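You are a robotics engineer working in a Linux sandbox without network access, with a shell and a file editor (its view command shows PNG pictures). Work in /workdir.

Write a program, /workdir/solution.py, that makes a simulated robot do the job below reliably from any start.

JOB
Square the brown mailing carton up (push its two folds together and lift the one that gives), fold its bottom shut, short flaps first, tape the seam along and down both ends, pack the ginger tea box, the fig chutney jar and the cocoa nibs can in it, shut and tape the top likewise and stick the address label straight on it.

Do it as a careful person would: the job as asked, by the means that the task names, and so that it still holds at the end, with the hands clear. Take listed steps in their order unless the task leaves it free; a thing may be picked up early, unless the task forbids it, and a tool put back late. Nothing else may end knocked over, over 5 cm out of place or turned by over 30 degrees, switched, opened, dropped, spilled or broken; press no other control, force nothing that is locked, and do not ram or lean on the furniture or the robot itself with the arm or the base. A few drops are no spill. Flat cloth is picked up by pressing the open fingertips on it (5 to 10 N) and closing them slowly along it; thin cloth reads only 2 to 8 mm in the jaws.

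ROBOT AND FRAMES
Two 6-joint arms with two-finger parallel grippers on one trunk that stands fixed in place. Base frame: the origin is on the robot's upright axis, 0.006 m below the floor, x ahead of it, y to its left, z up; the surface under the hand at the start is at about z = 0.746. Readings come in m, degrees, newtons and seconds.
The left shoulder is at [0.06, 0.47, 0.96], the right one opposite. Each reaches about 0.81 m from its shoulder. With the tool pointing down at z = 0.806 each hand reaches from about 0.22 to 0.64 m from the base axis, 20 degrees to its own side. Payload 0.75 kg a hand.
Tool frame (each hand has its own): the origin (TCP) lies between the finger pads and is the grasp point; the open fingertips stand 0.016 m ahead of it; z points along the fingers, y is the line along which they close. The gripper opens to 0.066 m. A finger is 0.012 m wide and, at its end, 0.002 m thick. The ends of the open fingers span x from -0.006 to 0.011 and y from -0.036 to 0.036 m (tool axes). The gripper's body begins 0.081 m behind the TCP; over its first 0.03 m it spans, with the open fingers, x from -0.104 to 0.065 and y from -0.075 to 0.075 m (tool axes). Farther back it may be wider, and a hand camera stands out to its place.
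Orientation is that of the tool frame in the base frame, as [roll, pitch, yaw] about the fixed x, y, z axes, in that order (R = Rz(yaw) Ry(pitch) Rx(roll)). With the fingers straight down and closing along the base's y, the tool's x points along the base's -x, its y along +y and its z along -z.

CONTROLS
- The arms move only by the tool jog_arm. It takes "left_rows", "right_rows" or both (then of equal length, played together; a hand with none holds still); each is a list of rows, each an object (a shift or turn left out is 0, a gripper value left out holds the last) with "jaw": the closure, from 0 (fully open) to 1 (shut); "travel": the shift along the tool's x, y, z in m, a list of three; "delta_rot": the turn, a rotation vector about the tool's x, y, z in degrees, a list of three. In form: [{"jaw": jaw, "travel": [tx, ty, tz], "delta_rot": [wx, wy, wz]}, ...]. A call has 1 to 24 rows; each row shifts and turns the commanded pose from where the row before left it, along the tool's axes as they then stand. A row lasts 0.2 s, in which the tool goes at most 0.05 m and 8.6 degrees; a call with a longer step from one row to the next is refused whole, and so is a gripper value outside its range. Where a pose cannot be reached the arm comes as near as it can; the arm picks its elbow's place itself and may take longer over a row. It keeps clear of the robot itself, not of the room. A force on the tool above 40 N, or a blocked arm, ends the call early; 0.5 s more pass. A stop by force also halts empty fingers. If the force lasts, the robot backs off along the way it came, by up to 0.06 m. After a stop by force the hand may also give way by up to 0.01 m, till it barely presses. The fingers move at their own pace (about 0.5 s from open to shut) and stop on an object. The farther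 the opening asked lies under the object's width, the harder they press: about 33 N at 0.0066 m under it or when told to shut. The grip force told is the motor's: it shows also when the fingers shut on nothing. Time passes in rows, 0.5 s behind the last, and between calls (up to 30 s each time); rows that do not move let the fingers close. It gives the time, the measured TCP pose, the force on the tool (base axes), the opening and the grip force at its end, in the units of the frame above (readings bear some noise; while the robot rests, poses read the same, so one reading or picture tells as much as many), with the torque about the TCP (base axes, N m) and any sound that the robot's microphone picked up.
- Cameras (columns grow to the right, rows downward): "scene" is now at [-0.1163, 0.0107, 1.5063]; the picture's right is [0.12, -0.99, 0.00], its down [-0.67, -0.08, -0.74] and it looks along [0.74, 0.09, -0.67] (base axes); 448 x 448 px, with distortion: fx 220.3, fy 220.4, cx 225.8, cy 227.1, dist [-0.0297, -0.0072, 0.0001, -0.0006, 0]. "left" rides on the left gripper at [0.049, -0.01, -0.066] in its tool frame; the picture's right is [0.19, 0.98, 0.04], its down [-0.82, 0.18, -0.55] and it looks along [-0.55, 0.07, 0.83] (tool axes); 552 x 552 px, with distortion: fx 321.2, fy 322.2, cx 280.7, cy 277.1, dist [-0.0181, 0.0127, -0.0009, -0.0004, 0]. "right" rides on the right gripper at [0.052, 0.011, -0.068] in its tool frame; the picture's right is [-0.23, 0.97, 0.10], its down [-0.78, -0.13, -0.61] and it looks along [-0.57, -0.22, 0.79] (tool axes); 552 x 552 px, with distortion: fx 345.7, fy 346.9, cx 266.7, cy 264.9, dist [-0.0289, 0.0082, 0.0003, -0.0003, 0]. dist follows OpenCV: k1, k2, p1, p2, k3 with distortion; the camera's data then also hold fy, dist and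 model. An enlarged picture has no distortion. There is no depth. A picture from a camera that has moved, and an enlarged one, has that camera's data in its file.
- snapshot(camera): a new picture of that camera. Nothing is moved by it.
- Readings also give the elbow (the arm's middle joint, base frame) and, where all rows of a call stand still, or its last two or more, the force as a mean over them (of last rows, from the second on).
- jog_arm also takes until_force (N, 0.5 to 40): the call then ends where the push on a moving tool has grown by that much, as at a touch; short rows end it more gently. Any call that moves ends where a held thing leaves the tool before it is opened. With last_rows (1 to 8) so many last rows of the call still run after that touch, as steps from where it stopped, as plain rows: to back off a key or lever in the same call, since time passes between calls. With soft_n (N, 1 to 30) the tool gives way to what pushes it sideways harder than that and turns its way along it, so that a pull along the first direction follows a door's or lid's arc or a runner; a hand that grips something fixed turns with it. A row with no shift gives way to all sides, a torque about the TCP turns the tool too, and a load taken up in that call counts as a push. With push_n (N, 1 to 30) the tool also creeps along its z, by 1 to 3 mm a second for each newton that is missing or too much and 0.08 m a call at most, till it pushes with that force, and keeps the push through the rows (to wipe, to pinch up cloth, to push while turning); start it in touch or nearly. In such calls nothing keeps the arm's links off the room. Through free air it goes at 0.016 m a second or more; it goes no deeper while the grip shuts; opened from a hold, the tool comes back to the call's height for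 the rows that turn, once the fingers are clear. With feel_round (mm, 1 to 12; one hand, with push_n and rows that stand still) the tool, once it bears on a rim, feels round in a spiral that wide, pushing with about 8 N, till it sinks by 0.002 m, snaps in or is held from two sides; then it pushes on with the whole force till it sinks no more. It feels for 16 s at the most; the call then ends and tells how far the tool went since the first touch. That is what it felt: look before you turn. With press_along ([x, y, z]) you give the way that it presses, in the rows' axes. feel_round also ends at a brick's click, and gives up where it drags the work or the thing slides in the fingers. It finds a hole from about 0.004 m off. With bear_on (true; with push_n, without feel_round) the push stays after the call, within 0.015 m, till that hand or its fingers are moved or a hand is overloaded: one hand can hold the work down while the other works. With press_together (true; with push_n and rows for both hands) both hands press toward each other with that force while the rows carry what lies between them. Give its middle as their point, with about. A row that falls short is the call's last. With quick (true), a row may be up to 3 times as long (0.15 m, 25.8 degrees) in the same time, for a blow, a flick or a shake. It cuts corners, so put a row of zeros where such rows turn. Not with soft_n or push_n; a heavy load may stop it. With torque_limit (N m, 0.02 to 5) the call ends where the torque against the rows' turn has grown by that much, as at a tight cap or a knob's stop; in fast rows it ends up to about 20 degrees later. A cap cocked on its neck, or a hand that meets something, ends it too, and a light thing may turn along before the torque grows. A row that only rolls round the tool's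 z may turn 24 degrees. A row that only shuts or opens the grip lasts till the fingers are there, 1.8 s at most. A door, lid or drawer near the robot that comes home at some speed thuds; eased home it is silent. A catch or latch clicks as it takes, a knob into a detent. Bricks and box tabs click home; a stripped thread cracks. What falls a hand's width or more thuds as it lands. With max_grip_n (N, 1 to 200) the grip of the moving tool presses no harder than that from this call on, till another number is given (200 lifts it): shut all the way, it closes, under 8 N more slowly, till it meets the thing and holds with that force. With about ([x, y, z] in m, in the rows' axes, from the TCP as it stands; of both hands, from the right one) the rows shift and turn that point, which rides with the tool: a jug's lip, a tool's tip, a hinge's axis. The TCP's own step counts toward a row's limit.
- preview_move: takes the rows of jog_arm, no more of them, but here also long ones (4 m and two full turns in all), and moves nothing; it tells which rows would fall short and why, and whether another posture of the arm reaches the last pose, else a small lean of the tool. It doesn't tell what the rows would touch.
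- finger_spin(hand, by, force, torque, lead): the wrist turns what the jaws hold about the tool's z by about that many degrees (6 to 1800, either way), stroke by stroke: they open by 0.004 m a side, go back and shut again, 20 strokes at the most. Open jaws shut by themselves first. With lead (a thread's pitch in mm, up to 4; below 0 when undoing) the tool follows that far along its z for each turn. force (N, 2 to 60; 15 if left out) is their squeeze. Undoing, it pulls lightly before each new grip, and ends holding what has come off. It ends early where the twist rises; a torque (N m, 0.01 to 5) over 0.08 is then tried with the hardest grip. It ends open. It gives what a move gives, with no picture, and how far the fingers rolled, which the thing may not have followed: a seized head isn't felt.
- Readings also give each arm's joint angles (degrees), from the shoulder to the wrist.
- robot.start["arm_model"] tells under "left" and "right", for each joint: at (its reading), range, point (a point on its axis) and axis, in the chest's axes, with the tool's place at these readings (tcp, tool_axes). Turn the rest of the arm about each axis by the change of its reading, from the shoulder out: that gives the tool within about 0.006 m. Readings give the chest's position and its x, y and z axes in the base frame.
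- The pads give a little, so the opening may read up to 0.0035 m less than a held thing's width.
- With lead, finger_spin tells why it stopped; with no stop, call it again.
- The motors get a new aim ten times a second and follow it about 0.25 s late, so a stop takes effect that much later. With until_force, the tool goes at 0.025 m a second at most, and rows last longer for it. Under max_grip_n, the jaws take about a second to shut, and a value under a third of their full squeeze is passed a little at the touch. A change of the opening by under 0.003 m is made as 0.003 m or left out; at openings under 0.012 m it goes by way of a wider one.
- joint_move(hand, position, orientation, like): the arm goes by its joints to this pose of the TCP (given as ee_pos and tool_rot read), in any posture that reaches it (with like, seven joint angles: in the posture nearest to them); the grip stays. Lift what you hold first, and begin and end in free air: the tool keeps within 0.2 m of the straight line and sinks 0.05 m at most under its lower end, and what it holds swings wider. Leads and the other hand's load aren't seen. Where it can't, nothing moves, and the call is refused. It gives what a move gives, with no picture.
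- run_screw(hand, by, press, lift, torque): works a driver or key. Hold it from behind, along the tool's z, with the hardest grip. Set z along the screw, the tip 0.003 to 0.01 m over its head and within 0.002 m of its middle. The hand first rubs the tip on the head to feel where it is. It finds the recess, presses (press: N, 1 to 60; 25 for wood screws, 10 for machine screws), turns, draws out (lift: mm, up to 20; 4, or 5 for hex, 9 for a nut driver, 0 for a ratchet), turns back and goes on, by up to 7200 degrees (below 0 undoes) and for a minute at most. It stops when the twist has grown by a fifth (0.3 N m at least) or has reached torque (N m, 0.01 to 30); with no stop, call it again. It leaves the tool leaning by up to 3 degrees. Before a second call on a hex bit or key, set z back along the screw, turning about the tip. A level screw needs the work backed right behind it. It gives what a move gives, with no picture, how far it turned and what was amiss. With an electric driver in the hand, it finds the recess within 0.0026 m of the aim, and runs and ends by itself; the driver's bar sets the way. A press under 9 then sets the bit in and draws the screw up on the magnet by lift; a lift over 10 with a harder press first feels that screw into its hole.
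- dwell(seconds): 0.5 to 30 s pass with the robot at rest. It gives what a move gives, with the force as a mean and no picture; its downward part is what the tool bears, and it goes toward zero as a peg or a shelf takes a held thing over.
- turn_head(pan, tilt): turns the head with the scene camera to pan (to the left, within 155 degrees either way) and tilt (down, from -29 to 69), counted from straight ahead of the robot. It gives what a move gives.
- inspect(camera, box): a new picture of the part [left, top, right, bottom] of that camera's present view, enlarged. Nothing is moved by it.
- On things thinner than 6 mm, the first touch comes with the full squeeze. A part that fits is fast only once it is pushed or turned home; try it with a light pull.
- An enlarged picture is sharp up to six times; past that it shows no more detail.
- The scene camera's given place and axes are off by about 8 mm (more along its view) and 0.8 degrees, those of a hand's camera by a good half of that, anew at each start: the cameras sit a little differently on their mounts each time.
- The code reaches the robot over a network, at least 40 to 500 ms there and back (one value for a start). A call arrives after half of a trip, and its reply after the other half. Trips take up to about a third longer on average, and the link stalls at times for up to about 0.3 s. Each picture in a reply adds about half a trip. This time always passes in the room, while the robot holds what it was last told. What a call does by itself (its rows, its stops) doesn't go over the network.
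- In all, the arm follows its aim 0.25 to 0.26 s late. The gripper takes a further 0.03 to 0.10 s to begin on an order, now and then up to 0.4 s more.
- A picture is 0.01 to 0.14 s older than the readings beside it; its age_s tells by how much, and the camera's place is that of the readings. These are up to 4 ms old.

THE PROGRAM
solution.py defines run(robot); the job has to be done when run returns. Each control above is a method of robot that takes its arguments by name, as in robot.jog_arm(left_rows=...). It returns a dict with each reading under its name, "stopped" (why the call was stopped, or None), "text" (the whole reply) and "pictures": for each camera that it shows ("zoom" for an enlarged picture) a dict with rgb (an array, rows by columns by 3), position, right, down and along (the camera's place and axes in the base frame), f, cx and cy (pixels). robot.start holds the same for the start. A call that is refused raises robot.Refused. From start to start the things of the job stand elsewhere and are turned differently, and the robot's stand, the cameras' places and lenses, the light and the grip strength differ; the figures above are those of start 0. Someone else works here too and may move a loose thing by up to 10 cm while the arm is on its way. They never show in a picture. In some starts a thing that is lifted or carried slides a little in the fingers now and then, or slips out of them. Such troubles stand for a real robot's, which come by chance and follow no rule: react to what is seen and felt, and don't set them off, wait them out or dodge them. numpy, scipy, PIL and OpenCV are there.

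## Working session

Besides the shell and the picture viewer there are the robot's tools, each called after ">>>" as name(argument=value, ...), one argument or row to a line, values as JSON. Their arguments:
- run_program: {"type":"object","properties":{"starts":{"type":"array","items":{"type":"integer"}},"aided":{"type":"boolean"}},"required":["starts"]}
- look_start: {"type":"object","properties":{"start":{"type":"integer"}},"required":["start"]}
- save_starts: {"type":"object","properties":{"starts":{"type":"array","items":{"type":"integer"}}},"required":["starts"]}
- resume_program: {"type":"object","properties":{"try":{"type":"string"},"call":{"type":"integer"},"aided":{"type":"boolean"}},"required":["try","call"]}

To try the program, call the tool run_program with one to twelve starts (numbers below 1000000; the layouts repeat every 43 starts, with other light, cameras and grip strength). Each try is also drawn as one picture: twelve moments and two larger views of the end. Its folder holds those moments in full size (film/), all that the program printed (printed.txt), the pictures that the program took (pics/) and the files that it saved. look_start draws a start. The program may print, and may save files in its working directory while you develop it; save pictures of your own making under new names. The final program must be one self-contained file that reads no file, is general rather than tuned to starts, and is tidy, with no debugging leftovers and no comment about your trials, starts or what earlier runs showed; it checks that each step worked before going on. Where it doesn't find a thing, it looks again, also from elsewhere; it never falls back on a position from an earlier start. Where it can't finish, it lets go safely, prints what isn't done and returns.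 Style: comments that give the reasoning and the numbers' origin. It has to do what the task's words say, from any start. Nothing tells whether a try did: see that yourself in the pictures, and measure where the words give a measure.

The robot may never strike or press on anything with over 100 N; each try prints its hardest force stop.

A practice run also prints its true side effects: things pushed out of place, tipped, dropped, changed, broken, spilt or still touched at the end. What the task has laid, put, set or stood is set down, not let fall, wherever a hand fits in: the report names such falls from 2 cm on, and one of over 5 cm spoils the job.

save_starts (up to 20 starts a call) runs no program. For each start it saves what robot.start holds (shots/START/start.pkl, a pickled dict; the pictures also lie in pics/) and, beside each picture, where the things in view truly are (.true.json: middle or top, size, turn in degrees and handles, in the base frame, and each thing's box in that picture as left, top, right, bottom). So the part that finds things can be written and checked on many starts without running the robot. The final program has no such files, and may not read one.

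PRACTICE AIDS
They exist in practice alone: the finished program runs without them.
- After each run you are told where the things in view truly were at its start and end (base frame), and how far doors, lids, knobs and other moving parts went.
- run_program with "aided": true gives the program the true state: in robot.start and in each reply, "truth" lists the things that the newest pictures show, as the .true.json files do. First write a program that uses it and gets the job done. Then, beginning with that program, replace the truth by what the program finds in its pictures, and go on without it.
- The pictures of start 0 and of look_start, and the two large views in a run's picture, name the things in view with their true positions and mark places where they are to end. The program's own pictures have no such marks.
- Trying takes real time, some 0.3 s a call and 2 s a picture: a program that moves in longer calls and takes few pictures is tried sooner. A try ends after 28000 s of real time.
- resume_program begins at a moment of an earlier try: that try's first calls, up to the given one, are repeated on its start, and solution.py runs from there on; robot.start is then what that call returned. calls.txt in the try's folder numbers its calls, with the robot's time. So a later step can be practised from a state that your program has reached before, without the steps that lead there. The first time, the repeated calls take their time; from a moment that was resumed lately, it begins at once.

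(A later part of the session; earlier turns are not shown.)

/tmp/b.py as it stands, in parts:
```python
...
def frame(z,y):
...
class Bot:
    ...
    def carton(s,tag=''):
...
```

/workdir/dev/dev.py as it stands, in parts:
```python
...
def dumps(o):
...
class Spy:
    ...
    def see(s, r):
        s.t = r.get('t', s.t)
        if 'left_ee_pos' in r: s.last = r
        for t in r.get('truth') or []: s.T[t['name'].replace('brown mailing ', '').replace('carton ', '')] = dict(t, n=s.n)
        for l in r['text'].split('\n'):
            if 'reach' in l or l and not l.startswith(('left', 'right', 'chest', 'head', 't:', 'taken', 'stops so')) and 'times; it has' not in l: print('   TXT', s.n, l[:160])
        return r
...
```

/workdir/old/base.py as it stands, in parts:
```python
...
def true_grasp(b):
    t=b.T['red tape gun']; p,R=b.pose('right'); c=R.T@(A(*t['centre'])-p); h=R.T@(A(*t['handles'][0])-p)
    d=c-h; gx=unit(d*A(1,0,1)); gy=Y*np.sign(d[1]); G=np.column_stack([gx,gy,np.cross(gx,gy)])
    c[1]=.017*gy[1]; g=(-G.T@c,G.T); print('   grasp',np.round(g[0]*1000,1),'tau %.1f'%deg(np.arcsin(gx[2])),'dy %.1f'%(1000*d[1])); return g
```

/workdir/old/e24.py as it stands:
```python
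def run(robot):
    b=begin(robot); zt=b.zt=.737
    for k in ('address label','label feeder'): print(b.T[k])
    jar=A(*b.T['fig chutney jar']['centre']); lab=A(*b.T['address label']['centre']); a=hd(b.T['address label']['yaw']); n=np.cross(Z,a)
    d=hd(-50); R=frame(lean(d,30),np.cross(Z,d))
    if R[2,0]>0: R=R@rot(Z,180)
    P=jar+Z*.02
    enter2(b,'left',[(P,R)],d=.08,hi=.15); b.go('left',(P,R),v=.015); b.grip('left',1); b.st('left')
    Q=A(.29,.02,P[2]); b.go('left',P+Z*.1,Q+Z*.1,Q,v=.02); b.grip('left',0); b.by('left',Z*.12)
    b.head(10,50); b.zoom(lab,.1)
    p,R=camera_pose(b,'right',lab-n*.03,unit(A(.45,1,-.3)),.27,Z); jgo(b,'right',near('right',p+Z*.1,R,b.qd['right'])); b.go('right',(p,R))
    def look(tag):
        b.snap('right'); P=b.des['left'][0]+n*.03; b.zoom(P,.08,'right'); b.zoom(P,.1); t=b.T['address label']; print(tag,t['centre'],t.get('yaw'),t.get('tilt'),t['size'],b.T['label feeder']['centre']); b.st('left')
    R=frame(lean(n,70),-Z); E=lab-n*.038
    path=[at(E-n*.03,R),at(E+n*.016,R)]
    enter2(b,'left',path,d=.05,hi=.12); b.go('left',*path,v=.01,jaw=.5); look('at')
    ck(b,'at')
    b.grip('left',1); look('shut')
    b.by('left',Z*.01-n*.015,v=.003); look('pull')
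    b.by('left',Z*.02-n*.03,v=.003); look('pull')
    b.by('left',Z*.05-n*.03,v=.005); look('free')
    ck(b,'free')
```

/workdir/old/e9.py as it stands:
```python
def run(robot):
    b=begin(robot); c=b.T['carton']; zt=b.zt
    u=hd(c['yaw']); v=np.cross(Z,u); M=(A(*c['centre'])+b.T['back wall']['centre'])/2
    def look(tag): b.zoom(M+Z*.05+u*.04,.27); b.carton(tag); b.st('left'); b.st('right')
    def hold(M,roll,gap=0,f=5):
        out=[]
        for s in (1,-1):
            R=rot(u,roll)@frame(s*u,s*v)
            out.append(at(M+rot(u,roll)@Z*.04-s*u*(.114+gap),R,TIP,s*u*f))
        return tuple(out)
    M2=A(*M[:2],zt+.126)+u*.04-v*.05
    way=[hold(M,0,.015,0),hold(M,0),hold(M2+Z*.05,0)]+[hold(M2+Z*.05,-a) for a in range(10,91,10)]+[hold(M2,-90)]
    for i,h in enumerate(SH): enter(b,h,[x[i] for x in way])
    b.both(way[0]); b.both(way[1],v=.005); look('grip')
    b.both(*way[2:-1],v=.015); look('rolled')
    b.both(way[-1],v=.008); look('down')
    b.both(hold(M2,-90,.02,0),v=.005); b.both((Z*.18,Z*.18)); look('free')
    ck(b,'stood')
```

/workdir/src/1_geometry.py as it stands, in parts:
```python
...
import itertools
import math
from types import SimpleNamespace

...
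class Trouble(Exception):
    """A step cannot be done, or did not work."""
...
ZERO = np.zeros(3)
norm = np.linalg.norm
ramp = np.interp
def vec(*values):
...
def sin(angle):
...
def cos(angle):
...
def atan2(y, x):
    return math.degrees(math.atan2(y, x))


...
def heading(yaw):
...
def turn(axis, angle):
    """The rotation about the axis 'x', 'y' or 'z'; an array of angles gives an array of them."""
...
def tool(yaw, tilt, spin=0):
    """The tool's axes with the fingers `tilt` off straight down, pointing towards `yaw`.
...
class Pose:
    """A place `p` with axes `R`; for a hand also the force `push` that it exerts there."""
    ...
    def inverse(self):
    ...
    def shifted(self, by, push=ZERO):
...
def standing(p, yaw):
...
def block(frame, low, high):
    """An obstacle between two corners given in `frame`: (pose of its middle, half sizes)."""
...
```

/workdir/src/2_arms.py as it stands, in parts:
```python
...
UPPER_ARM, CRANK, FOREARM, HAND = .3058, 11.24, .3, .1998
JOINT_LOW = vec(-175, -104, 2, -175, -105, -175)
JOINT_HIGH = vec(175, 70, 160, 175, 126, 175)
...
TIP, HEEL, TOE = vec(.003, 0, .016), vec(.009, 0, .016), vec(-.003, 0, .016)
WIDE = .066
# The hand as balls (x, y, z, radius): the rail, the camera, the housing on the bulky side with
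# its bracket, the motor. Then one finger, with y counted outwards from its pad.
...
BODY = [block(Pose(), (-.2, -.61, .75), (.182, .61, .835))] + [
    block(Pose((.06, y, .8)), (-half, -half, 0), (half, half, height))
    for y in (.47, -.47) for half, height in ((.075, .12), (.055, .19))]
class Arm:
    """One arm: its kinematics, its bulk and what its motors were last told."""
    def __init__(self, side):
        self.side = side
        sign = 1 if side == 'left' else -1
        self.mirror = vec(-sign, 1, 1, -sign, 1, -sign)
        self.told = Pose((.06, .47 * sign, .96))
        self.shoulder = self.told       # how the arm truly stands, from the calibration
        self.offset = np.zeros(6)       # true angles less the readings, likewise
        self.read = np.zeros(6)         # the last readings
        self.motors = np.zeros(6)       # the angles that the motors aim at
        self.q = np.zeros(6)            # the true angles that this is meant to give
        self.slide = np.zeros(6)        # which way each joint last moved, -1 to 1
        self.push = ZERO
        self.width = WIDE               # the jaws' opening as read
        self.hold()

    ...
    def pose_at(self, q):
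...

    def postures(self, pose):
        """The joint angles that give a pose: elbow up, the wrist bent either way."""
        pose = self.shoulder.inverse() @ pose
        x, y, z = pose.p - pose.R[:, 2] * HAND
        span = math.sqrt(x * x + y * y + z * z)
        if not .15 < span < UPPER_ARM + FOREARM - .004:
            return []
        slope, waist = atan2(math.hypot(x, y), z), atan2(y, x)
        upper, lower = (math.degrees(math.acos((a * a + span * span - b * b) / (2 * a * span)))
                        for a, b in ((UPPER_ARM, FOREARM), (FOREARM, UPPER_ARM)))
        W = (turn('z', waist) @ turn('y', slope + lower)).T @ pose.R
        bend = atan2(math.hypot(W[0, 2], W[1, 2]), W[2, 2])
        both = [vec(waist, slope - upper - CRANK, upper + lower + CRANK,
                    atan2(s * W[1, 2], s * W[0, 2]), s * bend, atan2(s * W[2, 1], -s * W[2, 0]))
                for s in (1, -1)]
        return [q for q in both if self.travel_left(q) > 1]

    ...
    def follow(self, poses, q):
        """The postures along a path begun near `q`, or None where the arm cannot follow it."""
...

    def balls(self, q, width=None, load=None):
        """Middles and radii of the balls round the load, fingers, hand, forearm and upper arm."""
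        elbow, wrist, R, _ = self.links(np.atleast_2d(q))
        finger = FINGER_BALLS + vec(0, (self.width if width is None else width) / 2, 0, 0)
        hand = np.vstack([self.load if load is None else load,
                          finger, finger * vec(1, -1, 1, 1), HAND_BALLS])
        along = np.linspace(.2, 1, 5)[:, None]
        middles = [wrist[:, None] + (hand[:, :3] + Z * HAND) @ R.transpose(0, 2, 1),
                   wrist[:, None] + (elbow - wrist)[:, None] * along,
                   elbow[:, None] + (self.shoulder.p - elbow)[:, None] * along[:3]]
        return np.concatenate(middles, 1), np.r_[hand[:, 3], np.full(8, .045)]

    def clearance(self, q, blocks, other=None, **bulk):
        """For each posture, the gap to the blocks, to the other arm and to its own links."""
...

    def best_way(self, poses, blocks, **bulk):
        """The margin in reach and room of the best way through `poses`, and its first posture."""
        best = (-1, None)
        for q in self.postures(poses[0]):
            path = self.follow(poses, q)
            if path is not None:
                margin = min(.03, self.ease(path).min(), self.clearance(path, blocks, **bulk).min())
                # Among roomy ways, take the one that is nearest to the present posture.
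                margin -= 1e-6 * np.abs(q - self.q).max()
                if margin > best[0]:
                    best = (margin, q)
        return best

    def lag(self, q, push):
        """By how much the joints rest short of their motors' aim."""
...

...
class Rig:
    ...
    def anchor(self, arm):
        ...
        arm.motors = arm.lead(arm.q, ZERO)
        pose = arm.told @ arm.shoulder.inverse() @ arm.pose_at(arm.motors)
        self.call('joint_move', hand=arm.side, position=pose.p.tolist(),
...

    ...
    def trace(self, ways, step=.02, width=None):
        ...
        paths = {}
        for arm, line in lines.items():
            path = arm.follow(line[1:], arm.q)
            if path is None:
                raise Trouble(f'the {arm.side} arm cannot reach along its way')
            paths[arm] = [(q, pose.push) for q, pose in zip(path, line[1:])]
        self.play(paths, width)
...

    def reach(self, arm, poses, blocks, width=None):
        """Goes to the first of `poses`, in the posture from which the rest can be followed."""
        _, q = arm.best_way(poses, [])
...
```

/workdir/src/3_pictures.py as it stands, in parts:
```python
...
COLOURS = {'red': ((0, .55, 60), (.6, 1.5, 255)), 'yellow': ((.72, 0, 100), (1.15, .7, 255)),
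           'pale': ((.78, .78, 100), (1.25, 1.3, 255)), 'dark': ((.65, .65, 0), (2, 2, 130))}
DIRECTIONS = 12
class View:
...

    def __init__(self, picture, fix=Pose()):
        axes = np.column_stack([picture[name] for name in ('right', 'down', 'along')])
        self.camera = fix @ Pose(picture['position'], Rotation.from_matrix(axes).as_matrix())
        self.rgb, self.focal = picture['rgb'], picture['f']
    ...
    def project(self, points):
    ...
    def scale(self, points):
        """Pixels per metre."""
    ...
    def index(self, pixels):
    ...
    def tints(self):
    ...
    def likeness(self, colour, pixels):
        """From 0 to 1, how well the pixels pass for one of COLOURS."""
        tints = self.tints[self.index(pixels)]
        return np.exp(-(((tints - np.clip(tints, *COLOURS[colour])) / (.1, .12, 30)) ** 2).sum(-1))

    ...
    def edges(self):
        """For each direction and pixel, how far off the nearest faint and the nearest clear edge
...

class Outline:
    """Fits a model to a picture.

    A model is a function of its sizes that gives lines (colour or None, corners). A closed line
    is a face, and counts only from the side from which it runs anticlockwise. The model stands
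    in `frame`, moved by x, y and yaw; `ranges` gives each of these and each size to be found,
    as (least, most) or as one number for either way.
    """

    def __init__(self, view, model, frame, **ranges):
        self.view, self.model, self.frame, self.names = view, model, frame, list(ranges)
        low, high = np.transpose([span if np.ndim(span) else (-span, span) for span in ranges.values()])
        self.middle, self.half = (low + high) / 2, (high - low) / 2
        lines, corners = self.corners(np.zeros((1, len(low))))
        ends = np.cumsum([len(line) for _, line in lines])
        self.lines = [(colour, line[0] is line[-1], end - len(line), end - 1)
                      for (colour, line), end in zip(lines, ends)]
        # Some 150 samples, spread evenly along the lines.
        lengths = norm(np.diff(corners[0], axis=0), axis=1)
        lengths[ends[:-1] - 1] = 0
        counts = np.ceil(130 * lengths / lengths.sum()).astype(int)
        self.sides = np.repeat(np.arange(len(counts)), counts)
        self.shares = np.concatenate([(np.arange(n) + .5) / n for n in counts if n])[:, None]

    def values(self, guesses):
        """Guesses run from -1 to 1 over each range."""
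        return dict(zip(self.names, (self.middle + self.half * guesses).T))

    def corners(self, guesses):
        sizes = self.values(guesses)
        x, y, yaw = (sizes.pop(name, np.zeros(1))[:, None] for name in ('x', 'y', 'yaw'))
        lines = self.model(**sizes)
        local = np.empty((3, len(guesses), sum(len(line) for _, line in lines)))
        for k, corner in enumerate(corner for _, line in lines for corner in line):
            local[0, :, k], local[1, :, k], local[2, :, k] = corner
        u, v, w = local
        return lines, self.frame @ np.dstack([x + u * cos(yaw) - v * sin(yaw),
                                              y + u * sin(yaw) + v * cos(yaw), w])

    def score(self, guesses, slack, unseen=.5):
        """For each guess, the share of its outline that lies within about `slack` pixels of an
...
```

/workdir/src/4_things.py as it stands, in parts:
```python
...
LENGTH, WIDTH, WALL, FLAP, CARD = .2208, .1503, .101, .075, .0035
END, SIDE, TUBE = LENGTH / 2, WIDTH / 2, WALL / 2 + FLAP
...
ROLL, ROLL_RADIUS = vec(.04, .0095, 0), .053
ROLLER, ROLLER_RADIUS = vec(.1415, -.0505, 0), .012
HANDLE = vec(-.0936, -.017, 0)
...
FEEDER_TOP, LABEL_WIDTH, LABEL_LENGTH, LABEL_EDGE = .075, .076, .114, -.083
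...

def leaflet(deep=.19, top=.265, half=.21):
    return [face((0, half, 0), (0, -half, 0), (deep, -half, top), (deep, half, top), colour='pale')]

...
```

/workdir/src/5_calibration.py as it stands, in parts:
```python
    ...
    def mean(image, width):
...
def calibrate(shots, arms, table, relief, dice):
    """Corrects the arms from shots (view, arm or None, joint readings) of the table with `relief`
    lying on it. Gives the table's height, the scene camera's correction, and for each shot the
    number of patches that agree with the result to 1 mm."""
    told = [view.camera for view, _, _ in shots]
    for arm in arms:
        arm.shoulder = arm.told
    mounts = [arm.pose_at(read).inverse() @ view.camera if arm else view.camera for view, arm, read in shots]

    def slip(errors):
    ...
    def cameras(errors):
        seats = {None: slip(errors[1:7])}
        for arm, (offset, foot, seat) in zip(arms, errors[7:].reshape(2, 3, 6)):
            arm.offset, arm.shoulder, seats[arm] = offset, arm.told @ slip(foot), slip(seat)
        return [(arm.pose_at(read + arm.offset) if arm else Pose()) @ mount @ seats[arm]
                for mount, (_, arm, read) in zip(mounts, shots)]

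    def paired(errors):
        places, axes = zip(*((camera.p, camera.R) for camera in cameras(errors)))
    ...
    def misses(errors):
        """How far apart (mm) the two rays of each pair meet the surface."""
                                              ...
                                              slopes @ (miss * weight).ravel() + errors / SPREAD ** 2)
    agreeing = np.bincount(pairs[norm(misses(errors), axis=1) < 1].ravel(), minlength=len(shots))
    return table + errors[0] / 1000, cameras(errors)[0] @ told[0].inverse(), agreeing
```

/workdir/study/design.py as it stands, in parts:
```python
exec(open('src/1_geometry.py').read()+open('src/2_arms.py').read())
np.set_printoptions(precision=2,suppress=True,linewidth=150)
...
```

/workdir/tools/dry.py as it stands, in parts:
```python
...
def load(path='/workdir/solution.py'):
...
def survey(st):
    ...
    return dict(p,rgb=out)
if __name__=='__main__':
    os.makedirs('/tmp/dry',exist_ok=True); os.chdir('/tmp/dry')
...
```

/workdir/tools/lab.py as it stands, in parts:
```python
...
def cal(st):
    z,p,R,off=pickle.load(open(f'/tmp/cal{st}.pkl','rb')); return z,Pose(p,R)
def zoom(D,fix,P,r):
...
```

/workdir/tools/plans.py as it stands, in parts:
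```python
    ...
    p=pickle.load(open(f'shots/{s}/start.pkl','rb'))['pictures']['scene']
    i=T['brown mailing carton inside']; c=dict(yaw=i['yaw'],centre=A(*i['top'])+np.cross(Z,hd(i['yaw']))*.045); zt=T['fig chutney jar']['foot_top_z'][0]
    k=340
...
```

```bash
cd /workdir && python3 - <<'E'
s=open('src/2_arms.py').read()
a=s.index("    def postures(self"); b=s.index("    def balls(self")
s=s[:a]+'''    def as_told(self, q):
        """The pose that the robot itself takes these angles to give."""
        return self.told @ self.shoulder.inverse() @ self.pose_at(q)

    def camera(self, told, read):
        """Where the hand's camera truly was, from its told place at these readings."""
        return self.pose_at(read + self.offset) @ self.as_told(read).inverse() @ told @ self.seat

    def travel_left(self, q):
        motors = q - self.offset
        return np.minimum(motors - JOINT_LOW, JOINT_HIGH - motors).min(-1)

    def solve(self, poses, bend):
        """The postures along a way, elbow up and with the wrist bent to the side `bend` (1 or -1).
        With them, how far the way keeps from a stretched arm, a joint's end and a straight wrist
        (where two joints whirl), on the scale of a clearance: 2 mm for a degree."""
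        R = self.shoulder.R.T @ np.array([pose.R for pose in poses])
        x, y, z = (self.shoulder.inverse() @ np.array([pose.p for pose in poses]) - R[..., 2] * HAND).T
        span = np.sqrt(x * x + y * y + z * z)
        slope, waist = atan2(np.hypot(x, y), z), atan2(y, x)
        upper, lower = (np.degrees(np.arccos(np.clip((a * a + span * span - b * b) / (2 * a * span), -1, 1)))
                        for a, b in ((UPPER_ARM, FOREARM), (FOREARM, UPPER_ARM)))
        W = turn('y', -slope - lower) @ turn('z', -waist) @ R
        q = np.column_stack([waist, slope - upper - CRANK, upper + lower + CRANK,
                             atan2(bend * W[:, 1, 2], bend * W[:, 0, 2]),
                             bend * atan2(np.hypot(W[:, 0, 2], W[:, 1, 2]), W[:, 2, 2]),
                             atan2(bend * W[:, 2, 1], -bend * W[:, 2, 0])])
        leap = np.abs(np.diff(q, axis=0)).max(initial=0)
        angle = min(self.travel_left(q).min() - 2, np.abs(q[:, 4]).min() - 4, 130 - leap)
        return q, min(.002 * angle, .595 - span.max())

'''+s[b:]
a=s.index("    def best_way(self"); b=s.index("    def lag(self")
s=s[:a]+'''    def choose(self, ways, blocks, other=None, **bulk):
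        """Of several ways (lists of poses) the first with 2 cm to spare in reach and room, or else
        the one with the most: its margin, the way and its postures."""
        best = None
        for way in ways:
            options = [self.solve(way, bend) for bend in (1, -1)]
            for path, margin in sorted(options, key=lambda option: np.abs(option[0][0] - self.q).max()):
                if best is None or margin > best.margin:
                    margin = min(margin, self.clearance(path, blocks, other, **bulk).min(), AMPLE)
                    if best is None or margin > best.margin:
                        best = SimpleNamespace(margin=margin, way=way, path=path)
            if best.margin >= AMPLE:
                break
        return best

'''+s[b:]
s=s.replace("WIDE = .066\n","WIDE, AMPLE = .066, .02\n")
s=s.replace("        self.read = np.zeros(6) ","        self.seat = Pose()              # how its camera sits, likewise\n        self.read = np.zeros(6) ")
s=s.replace("arm.told @ arm.shoulder.inverse() @ arm.pose_at(arm.motors)","arm.as_told(arm.motors)")
s=s.replace("""            path = arm.follow(line[1:], arm.q)
            if path is None:
                raise Trouble(f'the {arm.side} arm cannot reach along its way')
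            paths[arm] = [(q, pose.push) for q, pose in zip(path, line[1:])]""","""            path, margin = arm.solve(line, np.sign(arm.q[4]))
            if margin < -.006:
                raise Trouble(f'the {arm.side} arm cannot reach along its way')
            paths[arm] = [(q, pose.push) for q, pose in zip(path, line)][1:]""")
a=s.index("\n    def reach(self")
s=s[:a]
open('src/2_arms.py','w').write(s)

s=open('src/1_geometry.py').read()
s=s.replace("math.degrees(math.atan2(y, x))","np.degrees(np.arctan2(y, x))").replace("import math\n","")
open('src/1_geometry.py','w').write(s)

s=open('src/5_calibration.py').read()
s=s.replace("""    for arm in arms:
        arm.shoulder = arm.told
    mounts = [arm.pose_at(read).inverse() @ view.camera if arm else view.camera for view, arm, read in shots]
""","")
a=s.index("        seats = {None"); b=s.index("    def paired")
s=s[:a]+"""        for arm, (offset, foot, seat) in zip(arms, errors[7:].reshape(2, 3, 6)):
            arm.offset, arm.shoulder, arm.seat = offset, arm.told @ slip(foot), slip(seat)
        return [arm.camera(camera, read) if arm else camera @ slip(errors[1:7])
                for camera, (_, arm, read) in zip(told, shots)]

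"""+s[b:]
a=s.index("    agreeing = np.bincount")
s=s[:a]+"""    agree = norm(misses(errors), axis=1) < 1
    counts = np.bincount(pairs[agree].ravel(), minlength=len(shots))
    for arm in arms:
        if sum(count > 30 for count, shot in zip(counts, shots) if shot[1] is arm) < 5:
            raise Trouble(f'the pictures of the {arm.side} hand do not agree with each other')
    seen, times = np.unique(spots[agree, 0, :2], axis=0, return_counts=True)
    return table + errors[0] / 1000, slip(errors[1:7]), cv2.convexHull(np.float32(seen[times > 1]))
"""
s=s.replace("""lying on it. Gives the table's height, the scene camera's correction, and for each shot the
    number of patches that agree with the result to 1 mm.""","""lying on it. Gives the table's height, how the scene camera sits, and the outline of the part
    of the table that several pictures have shown to be there.""")
open('src/5_calibration.py','w').write(s)

s=open('src/3_pictures.py').read()
s=s.replace("def __init__(self, picture, fix=Pose()):","def __init__(self, picture):").replace("self.camera = fix @ Pose(","self.camera = Pose(")
a=s.index("class Outline")
s=s[:a]+'''class Outline:
    """Fits a model to pictures.

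    A model is a function of its sizes that gives lines (colour or None, corners). A closed line
    is a face, and counts only from the side from which it runs anticlockwise. The model stands
    in `frame`, moved by x, y and yaw; `ranges` gives each of these and each size to be found,
    as (least, most) or as one number for either way. Without a yaw, the thing is round and
    its model is turned towards each camera.
    """

    def __init__(self, model, frame, **ranges):
        self.model, self.frame, self.names = model, frame, list(ranges)
        low, high = np.transpose([span if np.ndim(span) else (-span, span) for span in ranges.values()])
        self.middle, self.half = (low + high) / 2, (high - low) / 2
        self.dice = np.random.default_rng(0)
        lines, self.extent = self.corners(self.dice.uniform(-1, 1, (100, len(low))), ZERO)
        ends = np.cumsum([len(line) for _, line in lines])
        self.lines = [(colour, line[0] is line[-1], end - len(line), end - 1)
                      for (colour, line), end in zip(lines, ends)]
        # Some 150 samples, spread evenly along the lines.
        lengths = norm(np.diff(self.extent, axis=1), axis=2).mean(0)
        lengths[ends[:-1] - 1] = 0
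        counts = np.ceil(130 * lengths / lengths.sum()).astype(int)
        self.sides = np.repeat(np.arange(len(counts)), counts)
        self.shares = np.concatenate([(np.arange(n) + .5) / n for n in counts if n])[:, None]

    def values(self, guesses):
        """Guesses run from -1 to 1 over each range."""
        return dict(zip(self.names, (self.middle + self.half * guesses).T))

    def corners(self, guesses, eye):
        sizes = self.values(guesses)
        away = (self.frame.p - eye) @ self.frame.R
        x, y, yaw = (np.reshape(sizes.pop(name, unset), (-1, 1))
                     for name, unset in (('x', 0), ('y', 0), ('yaw', atan2(away[1], away[0]))))
        lines = self.model(**sizes)
        local = np.empty((3, len(guesses), sum(len(line) for _, line in lines)))
        for k, corner in enumerate(corner for _, line in lines for corner in line):
            local[0, :, k], local[1, :, k], local[2, :, k] = corner
        u, v, w = local
        return lines, self.frame @ np.dstack([x + u * cos(yaw) - v * sin(yaw),
                                              y + u * sin(yaw) + v * cos(yaw), w])

    def score(self, view, guesses, slack, unseen):
        """For each guess, the share of its outline that lies within about `slack` of an edge,
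        less for wrong colours. Hidden parts count as poor, with the weight `unseen`."""
        pixels = view.project(self.corners(guesses, view.camera.p)[1])
        steps = np.diff(pixels, axis=1)
        weight, colours = np.ones(steps.shape[:2]), []
        for colour, closed, first, last in self.lines:
            points, runs = pixels[:, first:last], steps[:, first:last]
            if closed:
                area = (points[..., 1] * runs[..., 0] - points[..., 0] * runs[..., 1]).sum(1)
                weight[area < 0, first:last] = 0
            if colour:
                inside = .75 * points + .25 * points.mean(1, keepdims=True)
                colours.append(view.likeness(colour, inside[:, ::1 + (last - first) // 8]).mean(1))
        direction = np.rint(atan2(steps[..., 1], steps[..., 0]) * DIRECTIONS / 180).astype(int) % DIRECTIONS
        at = view.index(pixels[:, self.sides] + steps[:, self.sides] * self.shares)
        off = view.edges[(direction[:, self.sides], *at)] / np.float32(max(1.5, slack * view.scale(self.frame.p)))
        near, hidden = 1 / (1 + off ** 2), view.hidden[at]
        weight = weight[:, self.sides] * np.where(hidden, unseen, 1) + 1e-9
        share = (np.where(hidden, .3, (near[..., 0] + near[..., 1]) / 2) * weight).sum(1) / weight.sum(1)
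        return share - .4 * (1 - np.mean(colours or [1], 0))

    def fit(self, views):
        """Strews guesses over the ranges, then lets the best of them climb while the slack
        shrinks. Gives the pose, the sizes and the quality (0 to 1) of the winner."""
        def scores(guesses, slack, unseen=.5):
            return np.mean([self.score(view, guesses, slack, unseen) for view in views], 0)

        n = len(self.names)
        seen = np.hstack([view.project(self.corners(np.eye(n + 1, n) / 100, view.camera.p)[1])
                          / view.scale(self.frame.p) for view in views])
        moves = 100 * (seen[:-1] - seen[-1]).reshape(n, -1)

        def strides(slack):
            """Changes of a guess that move the outline by about the slack."""
            return np.linalg.cholesky(np.linalg.inv(moves @ moves.T / seen.shape[1] / slack ** 2 + np.eye(n)))

        slack = max(.006, norm(self.extent[0].std(0)) / 8)
        count = int(np.clip(np.prod(1.5 / np.diag(strides(slack))), 1000, 40000))
        guesses = self.dice.uniform(-1, 1, (count, n))
        marks = np.concatenate([scores(guesses[k:k + 1000], slack) for k in range(0, count, 1000)])
        for slack, keep in zip(np.geomspace(slack, .0004, 30), np.geomspace(80, 4, 30).astype(int)):
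            shape = (keep, 10 + 500 // keep, n)
            jumps = .6 * self.dice.standard_t(2, shape) * self.dice.integers(0, 2, shape)
            jumps[:, 0] = 0
            tries = np.clip(guesses[np.argsort(-marks)[:keep], None] + jumps @ strides(slack).T, -1, 1)
            marks = scores(tries.reshape(-1, n), slack).reshape(shape[:2])
            guesses, marks = tries[np.arange(keep), marks.argmax(1)], marks.max(1)
        self.best = guesses[[marks.argmax()]]
        sizes = self.values(self.best[0])
        x, y, yaw = (sizes.pop(name, 0) for name in ('x', 'y', 'yaw'))
        return SimpleNamespace(pose=self.frame @ standing((x, y, 0), yaw), **sizes,
                               quality=scores(self.best, .0025, unseen=.15)[0])
'''
s=s.replace('''        tints = self.tints[self.index(pixels)]
        return np.exp(-(((tints - np.clip(tints, *COLOURS[colour])) / (.1, .12, 30)) ** 2).sum(-1))''','''        at = self.index(pixels)
        beyond = (self.tints[at] - np.clip(self.tints[at], *COLOURS[colour])) / (.1, .12, 30)
        return np.where(self.hidden[at], .7, np.exp(-(beyond ** 2).sum(-1)))''')
open('src/3_pictures.py','w').write(s)

s=open('src/4_things.py').read()
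s=s.replace("def leaflet(deep=.19, top=.265, half=.21):","def leaflet():").replace("(0, half, 0), (0, -half, 0), (deep, -half, top), (deep, half, top)","(0, .212, 0), (0, -.212, 0), (.151, -.212, .263), (.151, .212, .263)")
s+='''

class Thing:
    """Something on the table: its model, the ranges of its sizes, the room that it takes (a
    function of what was seen) and how it was last seen."""

    def __init__(self, name, model, room, turns=True, **sizes):
        self.name, self.model, self.room, self.turns, self.sizes = name, model, room, turns, sizes
        self.seen = None

    @property
    def pose(self):
        return self.seen.pose

    def blocks(self, pose=None):
        return [((pose or self.pose) @ middle, half) for middle, half in self.room(self.seen)]


def flat_room(_):
    return [block(Pose(), (-END, -TUBE, 0), (END + WIDTH, TUBE, .013))]


def gun_room(_):
    return [block(Pose(), (-.154, -.03, -.029), (-.01, .03, .013)),
            block(Pose(), (-.014, -.045, -.029), (.094, .063, .029)),
            block(Pose(), (.09, -.063, -.029), (.154, 0, .029))]


def feeder_room(_):
    return [block(Pose(), (-.06, -.052, 0), (.06, .058, FEEDER_TOP)),
            block(Pose(), (-.04, LABEL_EDGE, .07), (.04, 0, FEEDER_TOP))]


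def leaflet_room(_):
    return [block(Pose(R=turn('y', 30)), (0, -.212, 0), (.15, .212, .305))]


def goods_room(seen):
    length = getattr(seen, 'length', seen.width)
    return [block(Pose(), (-length / 2, -seen.width / 2, 0), (length / 2, seen.width / 2, seen.height))]
'''
open('src/4_things.py','w').write(s)
E
cat > src/6_ways.py <<'E'
# ------------------------------------------------------------ the hands' poses for each step
# All in the carton's frame. `rim` is the height of the upper short flaps' creases.

RIM_BOTTOM_UP, RIM_UPRIGHT = TUBE + WALL / 2 - CARD, WALL
OUTSIDE = END + CARD


def touching(point, R, part=TIP, push=ZERO):
    """The hand's pose with `part` of it at `point`."""
    return Pose(point - R @ part, R, np.asarray(push, float))


def above(pose, height):
    return pose.shifted(Z * height)


def squeezing(gap, force, lift=0):
    """Both hands at the folds of the flat carton. The left fold has the long wall under it and is
    held down by steep fingers; the right one, with the short wall under it, is the one that gives."""
    return (touching((-END - gap, 0, .005), tool(0, 25), TOE, (force, 0, -3)),
            touching((END + WIDTH + gap, 0, .0087 + lift), tool(180, 46), TOE, (-force, 0, 0 if lift else -3)))


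def raising(angle):
    """Both hands with the short walls raised to `angle`. The right one pushes along its wall.
    The left one leans back, out of the way of the wall that comes up over it."""
    along, force = vec(cos(angle), 0, sin(angle)), ramp(angle, (10, 30, 102, 120), (8, 4, 4, 0))
    tilt = ramp(angle, (45, 85), (25, 53))
    # Past 125 degrees the right hand only sinks, and the carton slides under it.
    fold = vec(END + WIDTH * max(0, cos(125) - cos(angle)), 0, CARD) + WIDTH * along
    return (touching((-END, 0, .012 * sin(tilt)), tool(0, tilt), TOE, (force * max(.3, cos(angle)), 0, -2)),
            touching(fold, tool(180, ramp(angle, (15, 50, 70), (46, 30, 20))), TOE, -force * along))


def clasping(middle, roll, gap=0):
    """Both hands' fingertips on the end walls, on the line along x through the pose `middle`."""
    return tuple(middle @ touching(-side * (OUTSIDE + gap) * X, turn('x', roll) @ tool(yaw, 90),
                                   push=side * X * (0 if gap else 5)) for side, yaw in ((1, 0), (-1, 180)))


# While folding, the left hand leans in from the left with its jaws one above the other, and the
# right one comes from above with its jaws along x; the bulky sides point away from the robot.
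FOLDER, WEDGE = tool(0, 48, -90), tool(90, 0)


def on_flap(crease, inward, angle, radii, off):
    """A point `off` outside a flap that is folded by `angle`, and the flap's outward normal."""
    normal = Z * sin(angle) - inward * cos(angle)
    return crease + (Z * cos(angle) + inward * sin(angle)) * ramp(angle, (0, 45, 90), radii) + normal * off, normal


def short_flaps(rim, angle, gap=0):
    """Each open hand with one fingertip on a short flap."""
    poses = []
    for crease, inward, radii, R in (((-END, .02, rim), X, (.05, .046, .04), FOLDER),
                                     ((END, .038, rim), -X, (.06, .062, .066), WEDGE)):
        point, normal = on_flap(crease, inward, angle, radii, CARD + gap)
        poses.append(touching(point, R, TIP - Y * WIDE / 2, -normal * (0 if gap else 1.8)))
    return poses


def wedging(rim, depth, force):
    """The open right hand with one fingertip at the edge of each folded short flap."""
    return touching((0, .038, rim - depth), WEDGE, push=-Z * force)


def long_flap(rim, side, angle, gap=0, force=3):
    """Shut fingertips on a long flap: the left ones on the near flap (-1), the right on the far."""
    R = FOLDER if side < 0 else turn('y', 25) @ WEDGE
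    point, normal = on_flap((-.05 if side < 0 else 0, side * SIDE, rim + CARD), -side * Y, angle,
                            (.057, .055, .048), CARD + gap + ramp(angle, (0, 25), (.006, 0)))
    corner = min(normal @ R @ vec(x, y, 0) for x in (-.006, .006) for y in (-.002, .002))
    return touching(point - normal * corner, R, push=-normal * (0 if gap else force))


def holding(point, force, angles):
    """Ways for the left hand to come down on a point of the carton's top."""
    return [[touching(point + Z * .09, tool(yaw, tilt), HEEL), touching(point, tool(yaw, tilt), HEEL, -Z * force)]
            for yaw, tilt in angles]


def straddling(rim):
    """An open fingertip on each long flap, leaning away from the tape gun."""
    return holding(vec(-.06, 0, rim + 2 * CARD), 12, ((0, 60), (-15, 60), (0, 48), (-25, 55), (15, 60)))


def cornering(rim):
    """Shut fingertips on the far left corner, beside the tape gun's path."""
    return holding(vec(-.085, .06, rim + 2 * CARD), 10, ((-50, 55), (-35, 60), (-65, 50), (-25, 65)))


def gun_grasp(lean, along=-.042):
    """The hand on the gun's handle, in the gun's frame, leaning back from the roll of tape."""
    return Pose((along, HANDLE[1], -.006), tool(0, lean))


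GUN_BALLS = np.array([(x, HANDLE[1], -.004, .022) for x in (-.14, -.11, -.08)] + [
    (*ROLL + .025 * heading(angle), .034) for angle in range(0, 360, 60)] + [(.11, -.03, 0, .03), (*ROLLER, .028)])


def carried(balls, grasp):
    return np.column_stack([grasp.inverse() @ balls[:, :3], balls[:, 3]])


def taping(rim, grasp):
    """The gun's three runs: up the right end and onto the top; along the seam and down the left
    end; and the cut. Each entry gives the roller's x and height over the top, the handle's slope
    (90 is upright, less leans ahead) and the push along x and z."""
    wall, top = OUTSIDE + ROLLER_RADIUS, ROLLER_RADIUS
    runs = ([(wall + .04, .03, 80, 0, 0), (wall + .03, -.055, 80, 0, 0), (wall - .005, -.055, 80, -3, 0),
             (wall - .008, -.005, 80, -4, 2), (wall - .003, .003, 80, -1, 2), (OUTSIDE, top, 80, 0, -3),
             (.035, top, 80, 0, -4)],
            [(-.08, top, 75, 0, -4), (-OUTSIDE, top, 55, 0, -4), (-wall + .003, .008, 45, 0, -4),
             (-wall, 0, 40, 3, -3), (-wall, -.055, 40, 3, -3)],
            [(-wall - .004, -.058, 58, 3, -3), (-wall - .04, -.055, 58, 0, 0), (-wall - .04, .05, 70, 0, 0)])
    return [[touching((x, 0, rim + 2 * CARD + z), turn('y', slope) @ turn('x', 90) @ grasp.R,
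                      grasp.inverse() @ ROLLER, (along, 0, up)) for x, z, slope, along, up in run] for run in runs]


# How far the fingertips reach over the label's edge.
LABEL_GRIP = .014


def peeling(edge, spin):
    """In the feeder's frame: to the label's free edge, and away with it."""
    return [touching((0, edge + y, FEEDER_TOP + z), tool(90, 70, spin))
            for y, z in ((-.015, .05), (-.012, .002), (LABEL_GRIP, 0), (-.01, .015), (-.045, .065))]


def labelling(spin):
    top = RIM_UPRIGHT + 2 * CARD
    return [touching((x, -.03, top + z), tool(0, tilt, spin))
            for x, z, tilt in ((-.03, .09, 75), (-.043, .004, 68), (-.09, .02, 68))]


# Where each article stands in the carton (x, y, yaw) and the hand's tilt. The hand is as wide
# as the carton, so it enters slantwise; this keeps it about 7 mm from the flaps and the goods.
PACKING = {'ginger tea box': (-.026, .021, 94, 25), 'cocoa nibs can': (.04, .022, 55, 18),
           'fig chutney jar': (.029, -.041, -76, 22)}


def packing(name, grasp):
    """Down through the middle of the opening, and aside to its place only at the end."""
    x, y, yaw, _ = PACKING[name]
    end = standing((x, y, .005), yaw) @ grasp
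    return [above(end, .2), end]
E
cat > study/spots.py <<'E'
exec(open('/workdir/tools/lab.py').read())
import json,glob
np.set_printoptions(precision=3)
def layout(k):
    T={}
    for st in(k,k+43,k+86):
        for f in glob.glob(f'/workdir/shots/{st}/pics/*.true.json'):
            for t in json.load(open(f))['things']: T[t['name'].replace('brown mailing ','').replace('carton ','')]=t
        f=glob.glob(f'/tmp/cal{st}.pkl')
        if f: T.update(dry.survey(st)['T1'])
    z=T['ginger tea box']['foot_top_z'][0]; yaw=T['inside']['yaw']; out={}
    def add(n,room,p,yaw,**k):
        out[n]=Thing(n,None,room); out[n].seen=SimpleNamespace(pose=standing((*p[:2],z+.029*(n=='gun')),yaw),**k)
    add('flat',flat_room,T['back wall']['centre']-heading(yaw)*.1503,yaw)
    add('gun',gun_room,T['red tape gun']['centre'],T['red tape gun']['yaw']); t=T['address label']; add('feeder',feeder_room,t['centre']+.026*heading(t['yaw']+90),t['yaw'])
    if 'leaflet' in T: t=T['leaflet']; add('leaflet',leaflet_room,t['centre']-heading(t['yaw']+90)*.092,t['yaw']+90)
    for n in PACKING: t=T[n]; add(n,goods_room,t['centre'],t['yaw'],**dict(zip(('length','width','height'),t['size'])))
    return out
if __name__=='__main__':
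    pickle.dump(dumps([layout(k) for k in range(20)]),open('/workdir/study/layouts.pkl','wb'))
    L,R=Arm('left'),Arm('right'); g=gun_grasp(33)
    def acts(rim):
        sf=[short_flaps(rim,a) for a in(0,45,90)]
        return {'sfL':(L,[[above(sf[0][0],.04)]+[p[0] for p in sf]+[long_flap(rim,-1,a) for a in(0,45,90)]],{}),'sfR':(R,[[p[1] for p in sf]+[wedging(rim,-.11,0)]+[long_flap(rim,1,a) for a in(0,45,90)]],{}),
         'strad':(L,straddling(rim),{}),'corner':(L,cornering(rim),dict(width=0)),'tape':(R,[sum(taping(rim,g),[])],dict(width=.022,load=carried(GUN_BALLS,g)))}
    A={'b'+k:v for k,v in acts(RIM_BOTTOM_UP).items()}; A.update({'t'+k:v for k,v in acts(RIM_UPRIGHT).items()})
    for i,a in enumerate((L,R)):
        for r in(-90,90): A[f'roll{r}{a.side[0]}']=(a,[[above(clasping(Pose(Z*.09),r,.03)[i],.1),clasping(Pose(Z*.09),r)[i]]+[clasping(Pose(Z*.14),r*s)[i] for s in(1,.5,0)]],dict(width=.02))
    A['label']=(L,[labelling(s) for s in(90,-90)],dict(width=0))
    for n in PACKING: A[n[:3]]=(R,[packing(n,Pose(Z*.055,tool(0,PACKING[n][3])))],{})
    print('x=.33,.36,.39,.42 | y=-.1..-.3 by .04; yaw -60,-75,-90,-105')
    for k,(a,w,b) in A.items():
        print('%9s'%k,' | '.join(' '.join(''.join('.-123456789'[int(np.clip(a.choose(standing((x,y,.742),yaw)@w,BODY,**b).margin/.005+1.01,0,9))] for y in np.arange(-.1,-.31,-.04)) for x in(.33,.36,.39,.42)) for yaw in(-60,-75,-90,-105)))
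E
tools/mk.sh dev/collect.py; python3 study/spots.py
```

```text
Traceback (most recent call last):
  File "/workdir/study/spots.py", line 20, in <module>
    pickle.dump(dumps([layout(k) for k in range(20)]),open('/workdir/study/layouts.pkl','wb'))
                       ~~~~~~^^^
  File "/workdir/study/spots.py", line 15, in layout
    add('gun',gun_room,T['red tape gun']['centre'],T['red tape gun']['yaw']); t=T['address label']; add('feeder',feeder_room,t['centre']+.026*heading(t['yaw']+90),t['yaw'])
                       ~^^^^^^^^^^^^^^^^
KeyError: 'red tape gun'
```

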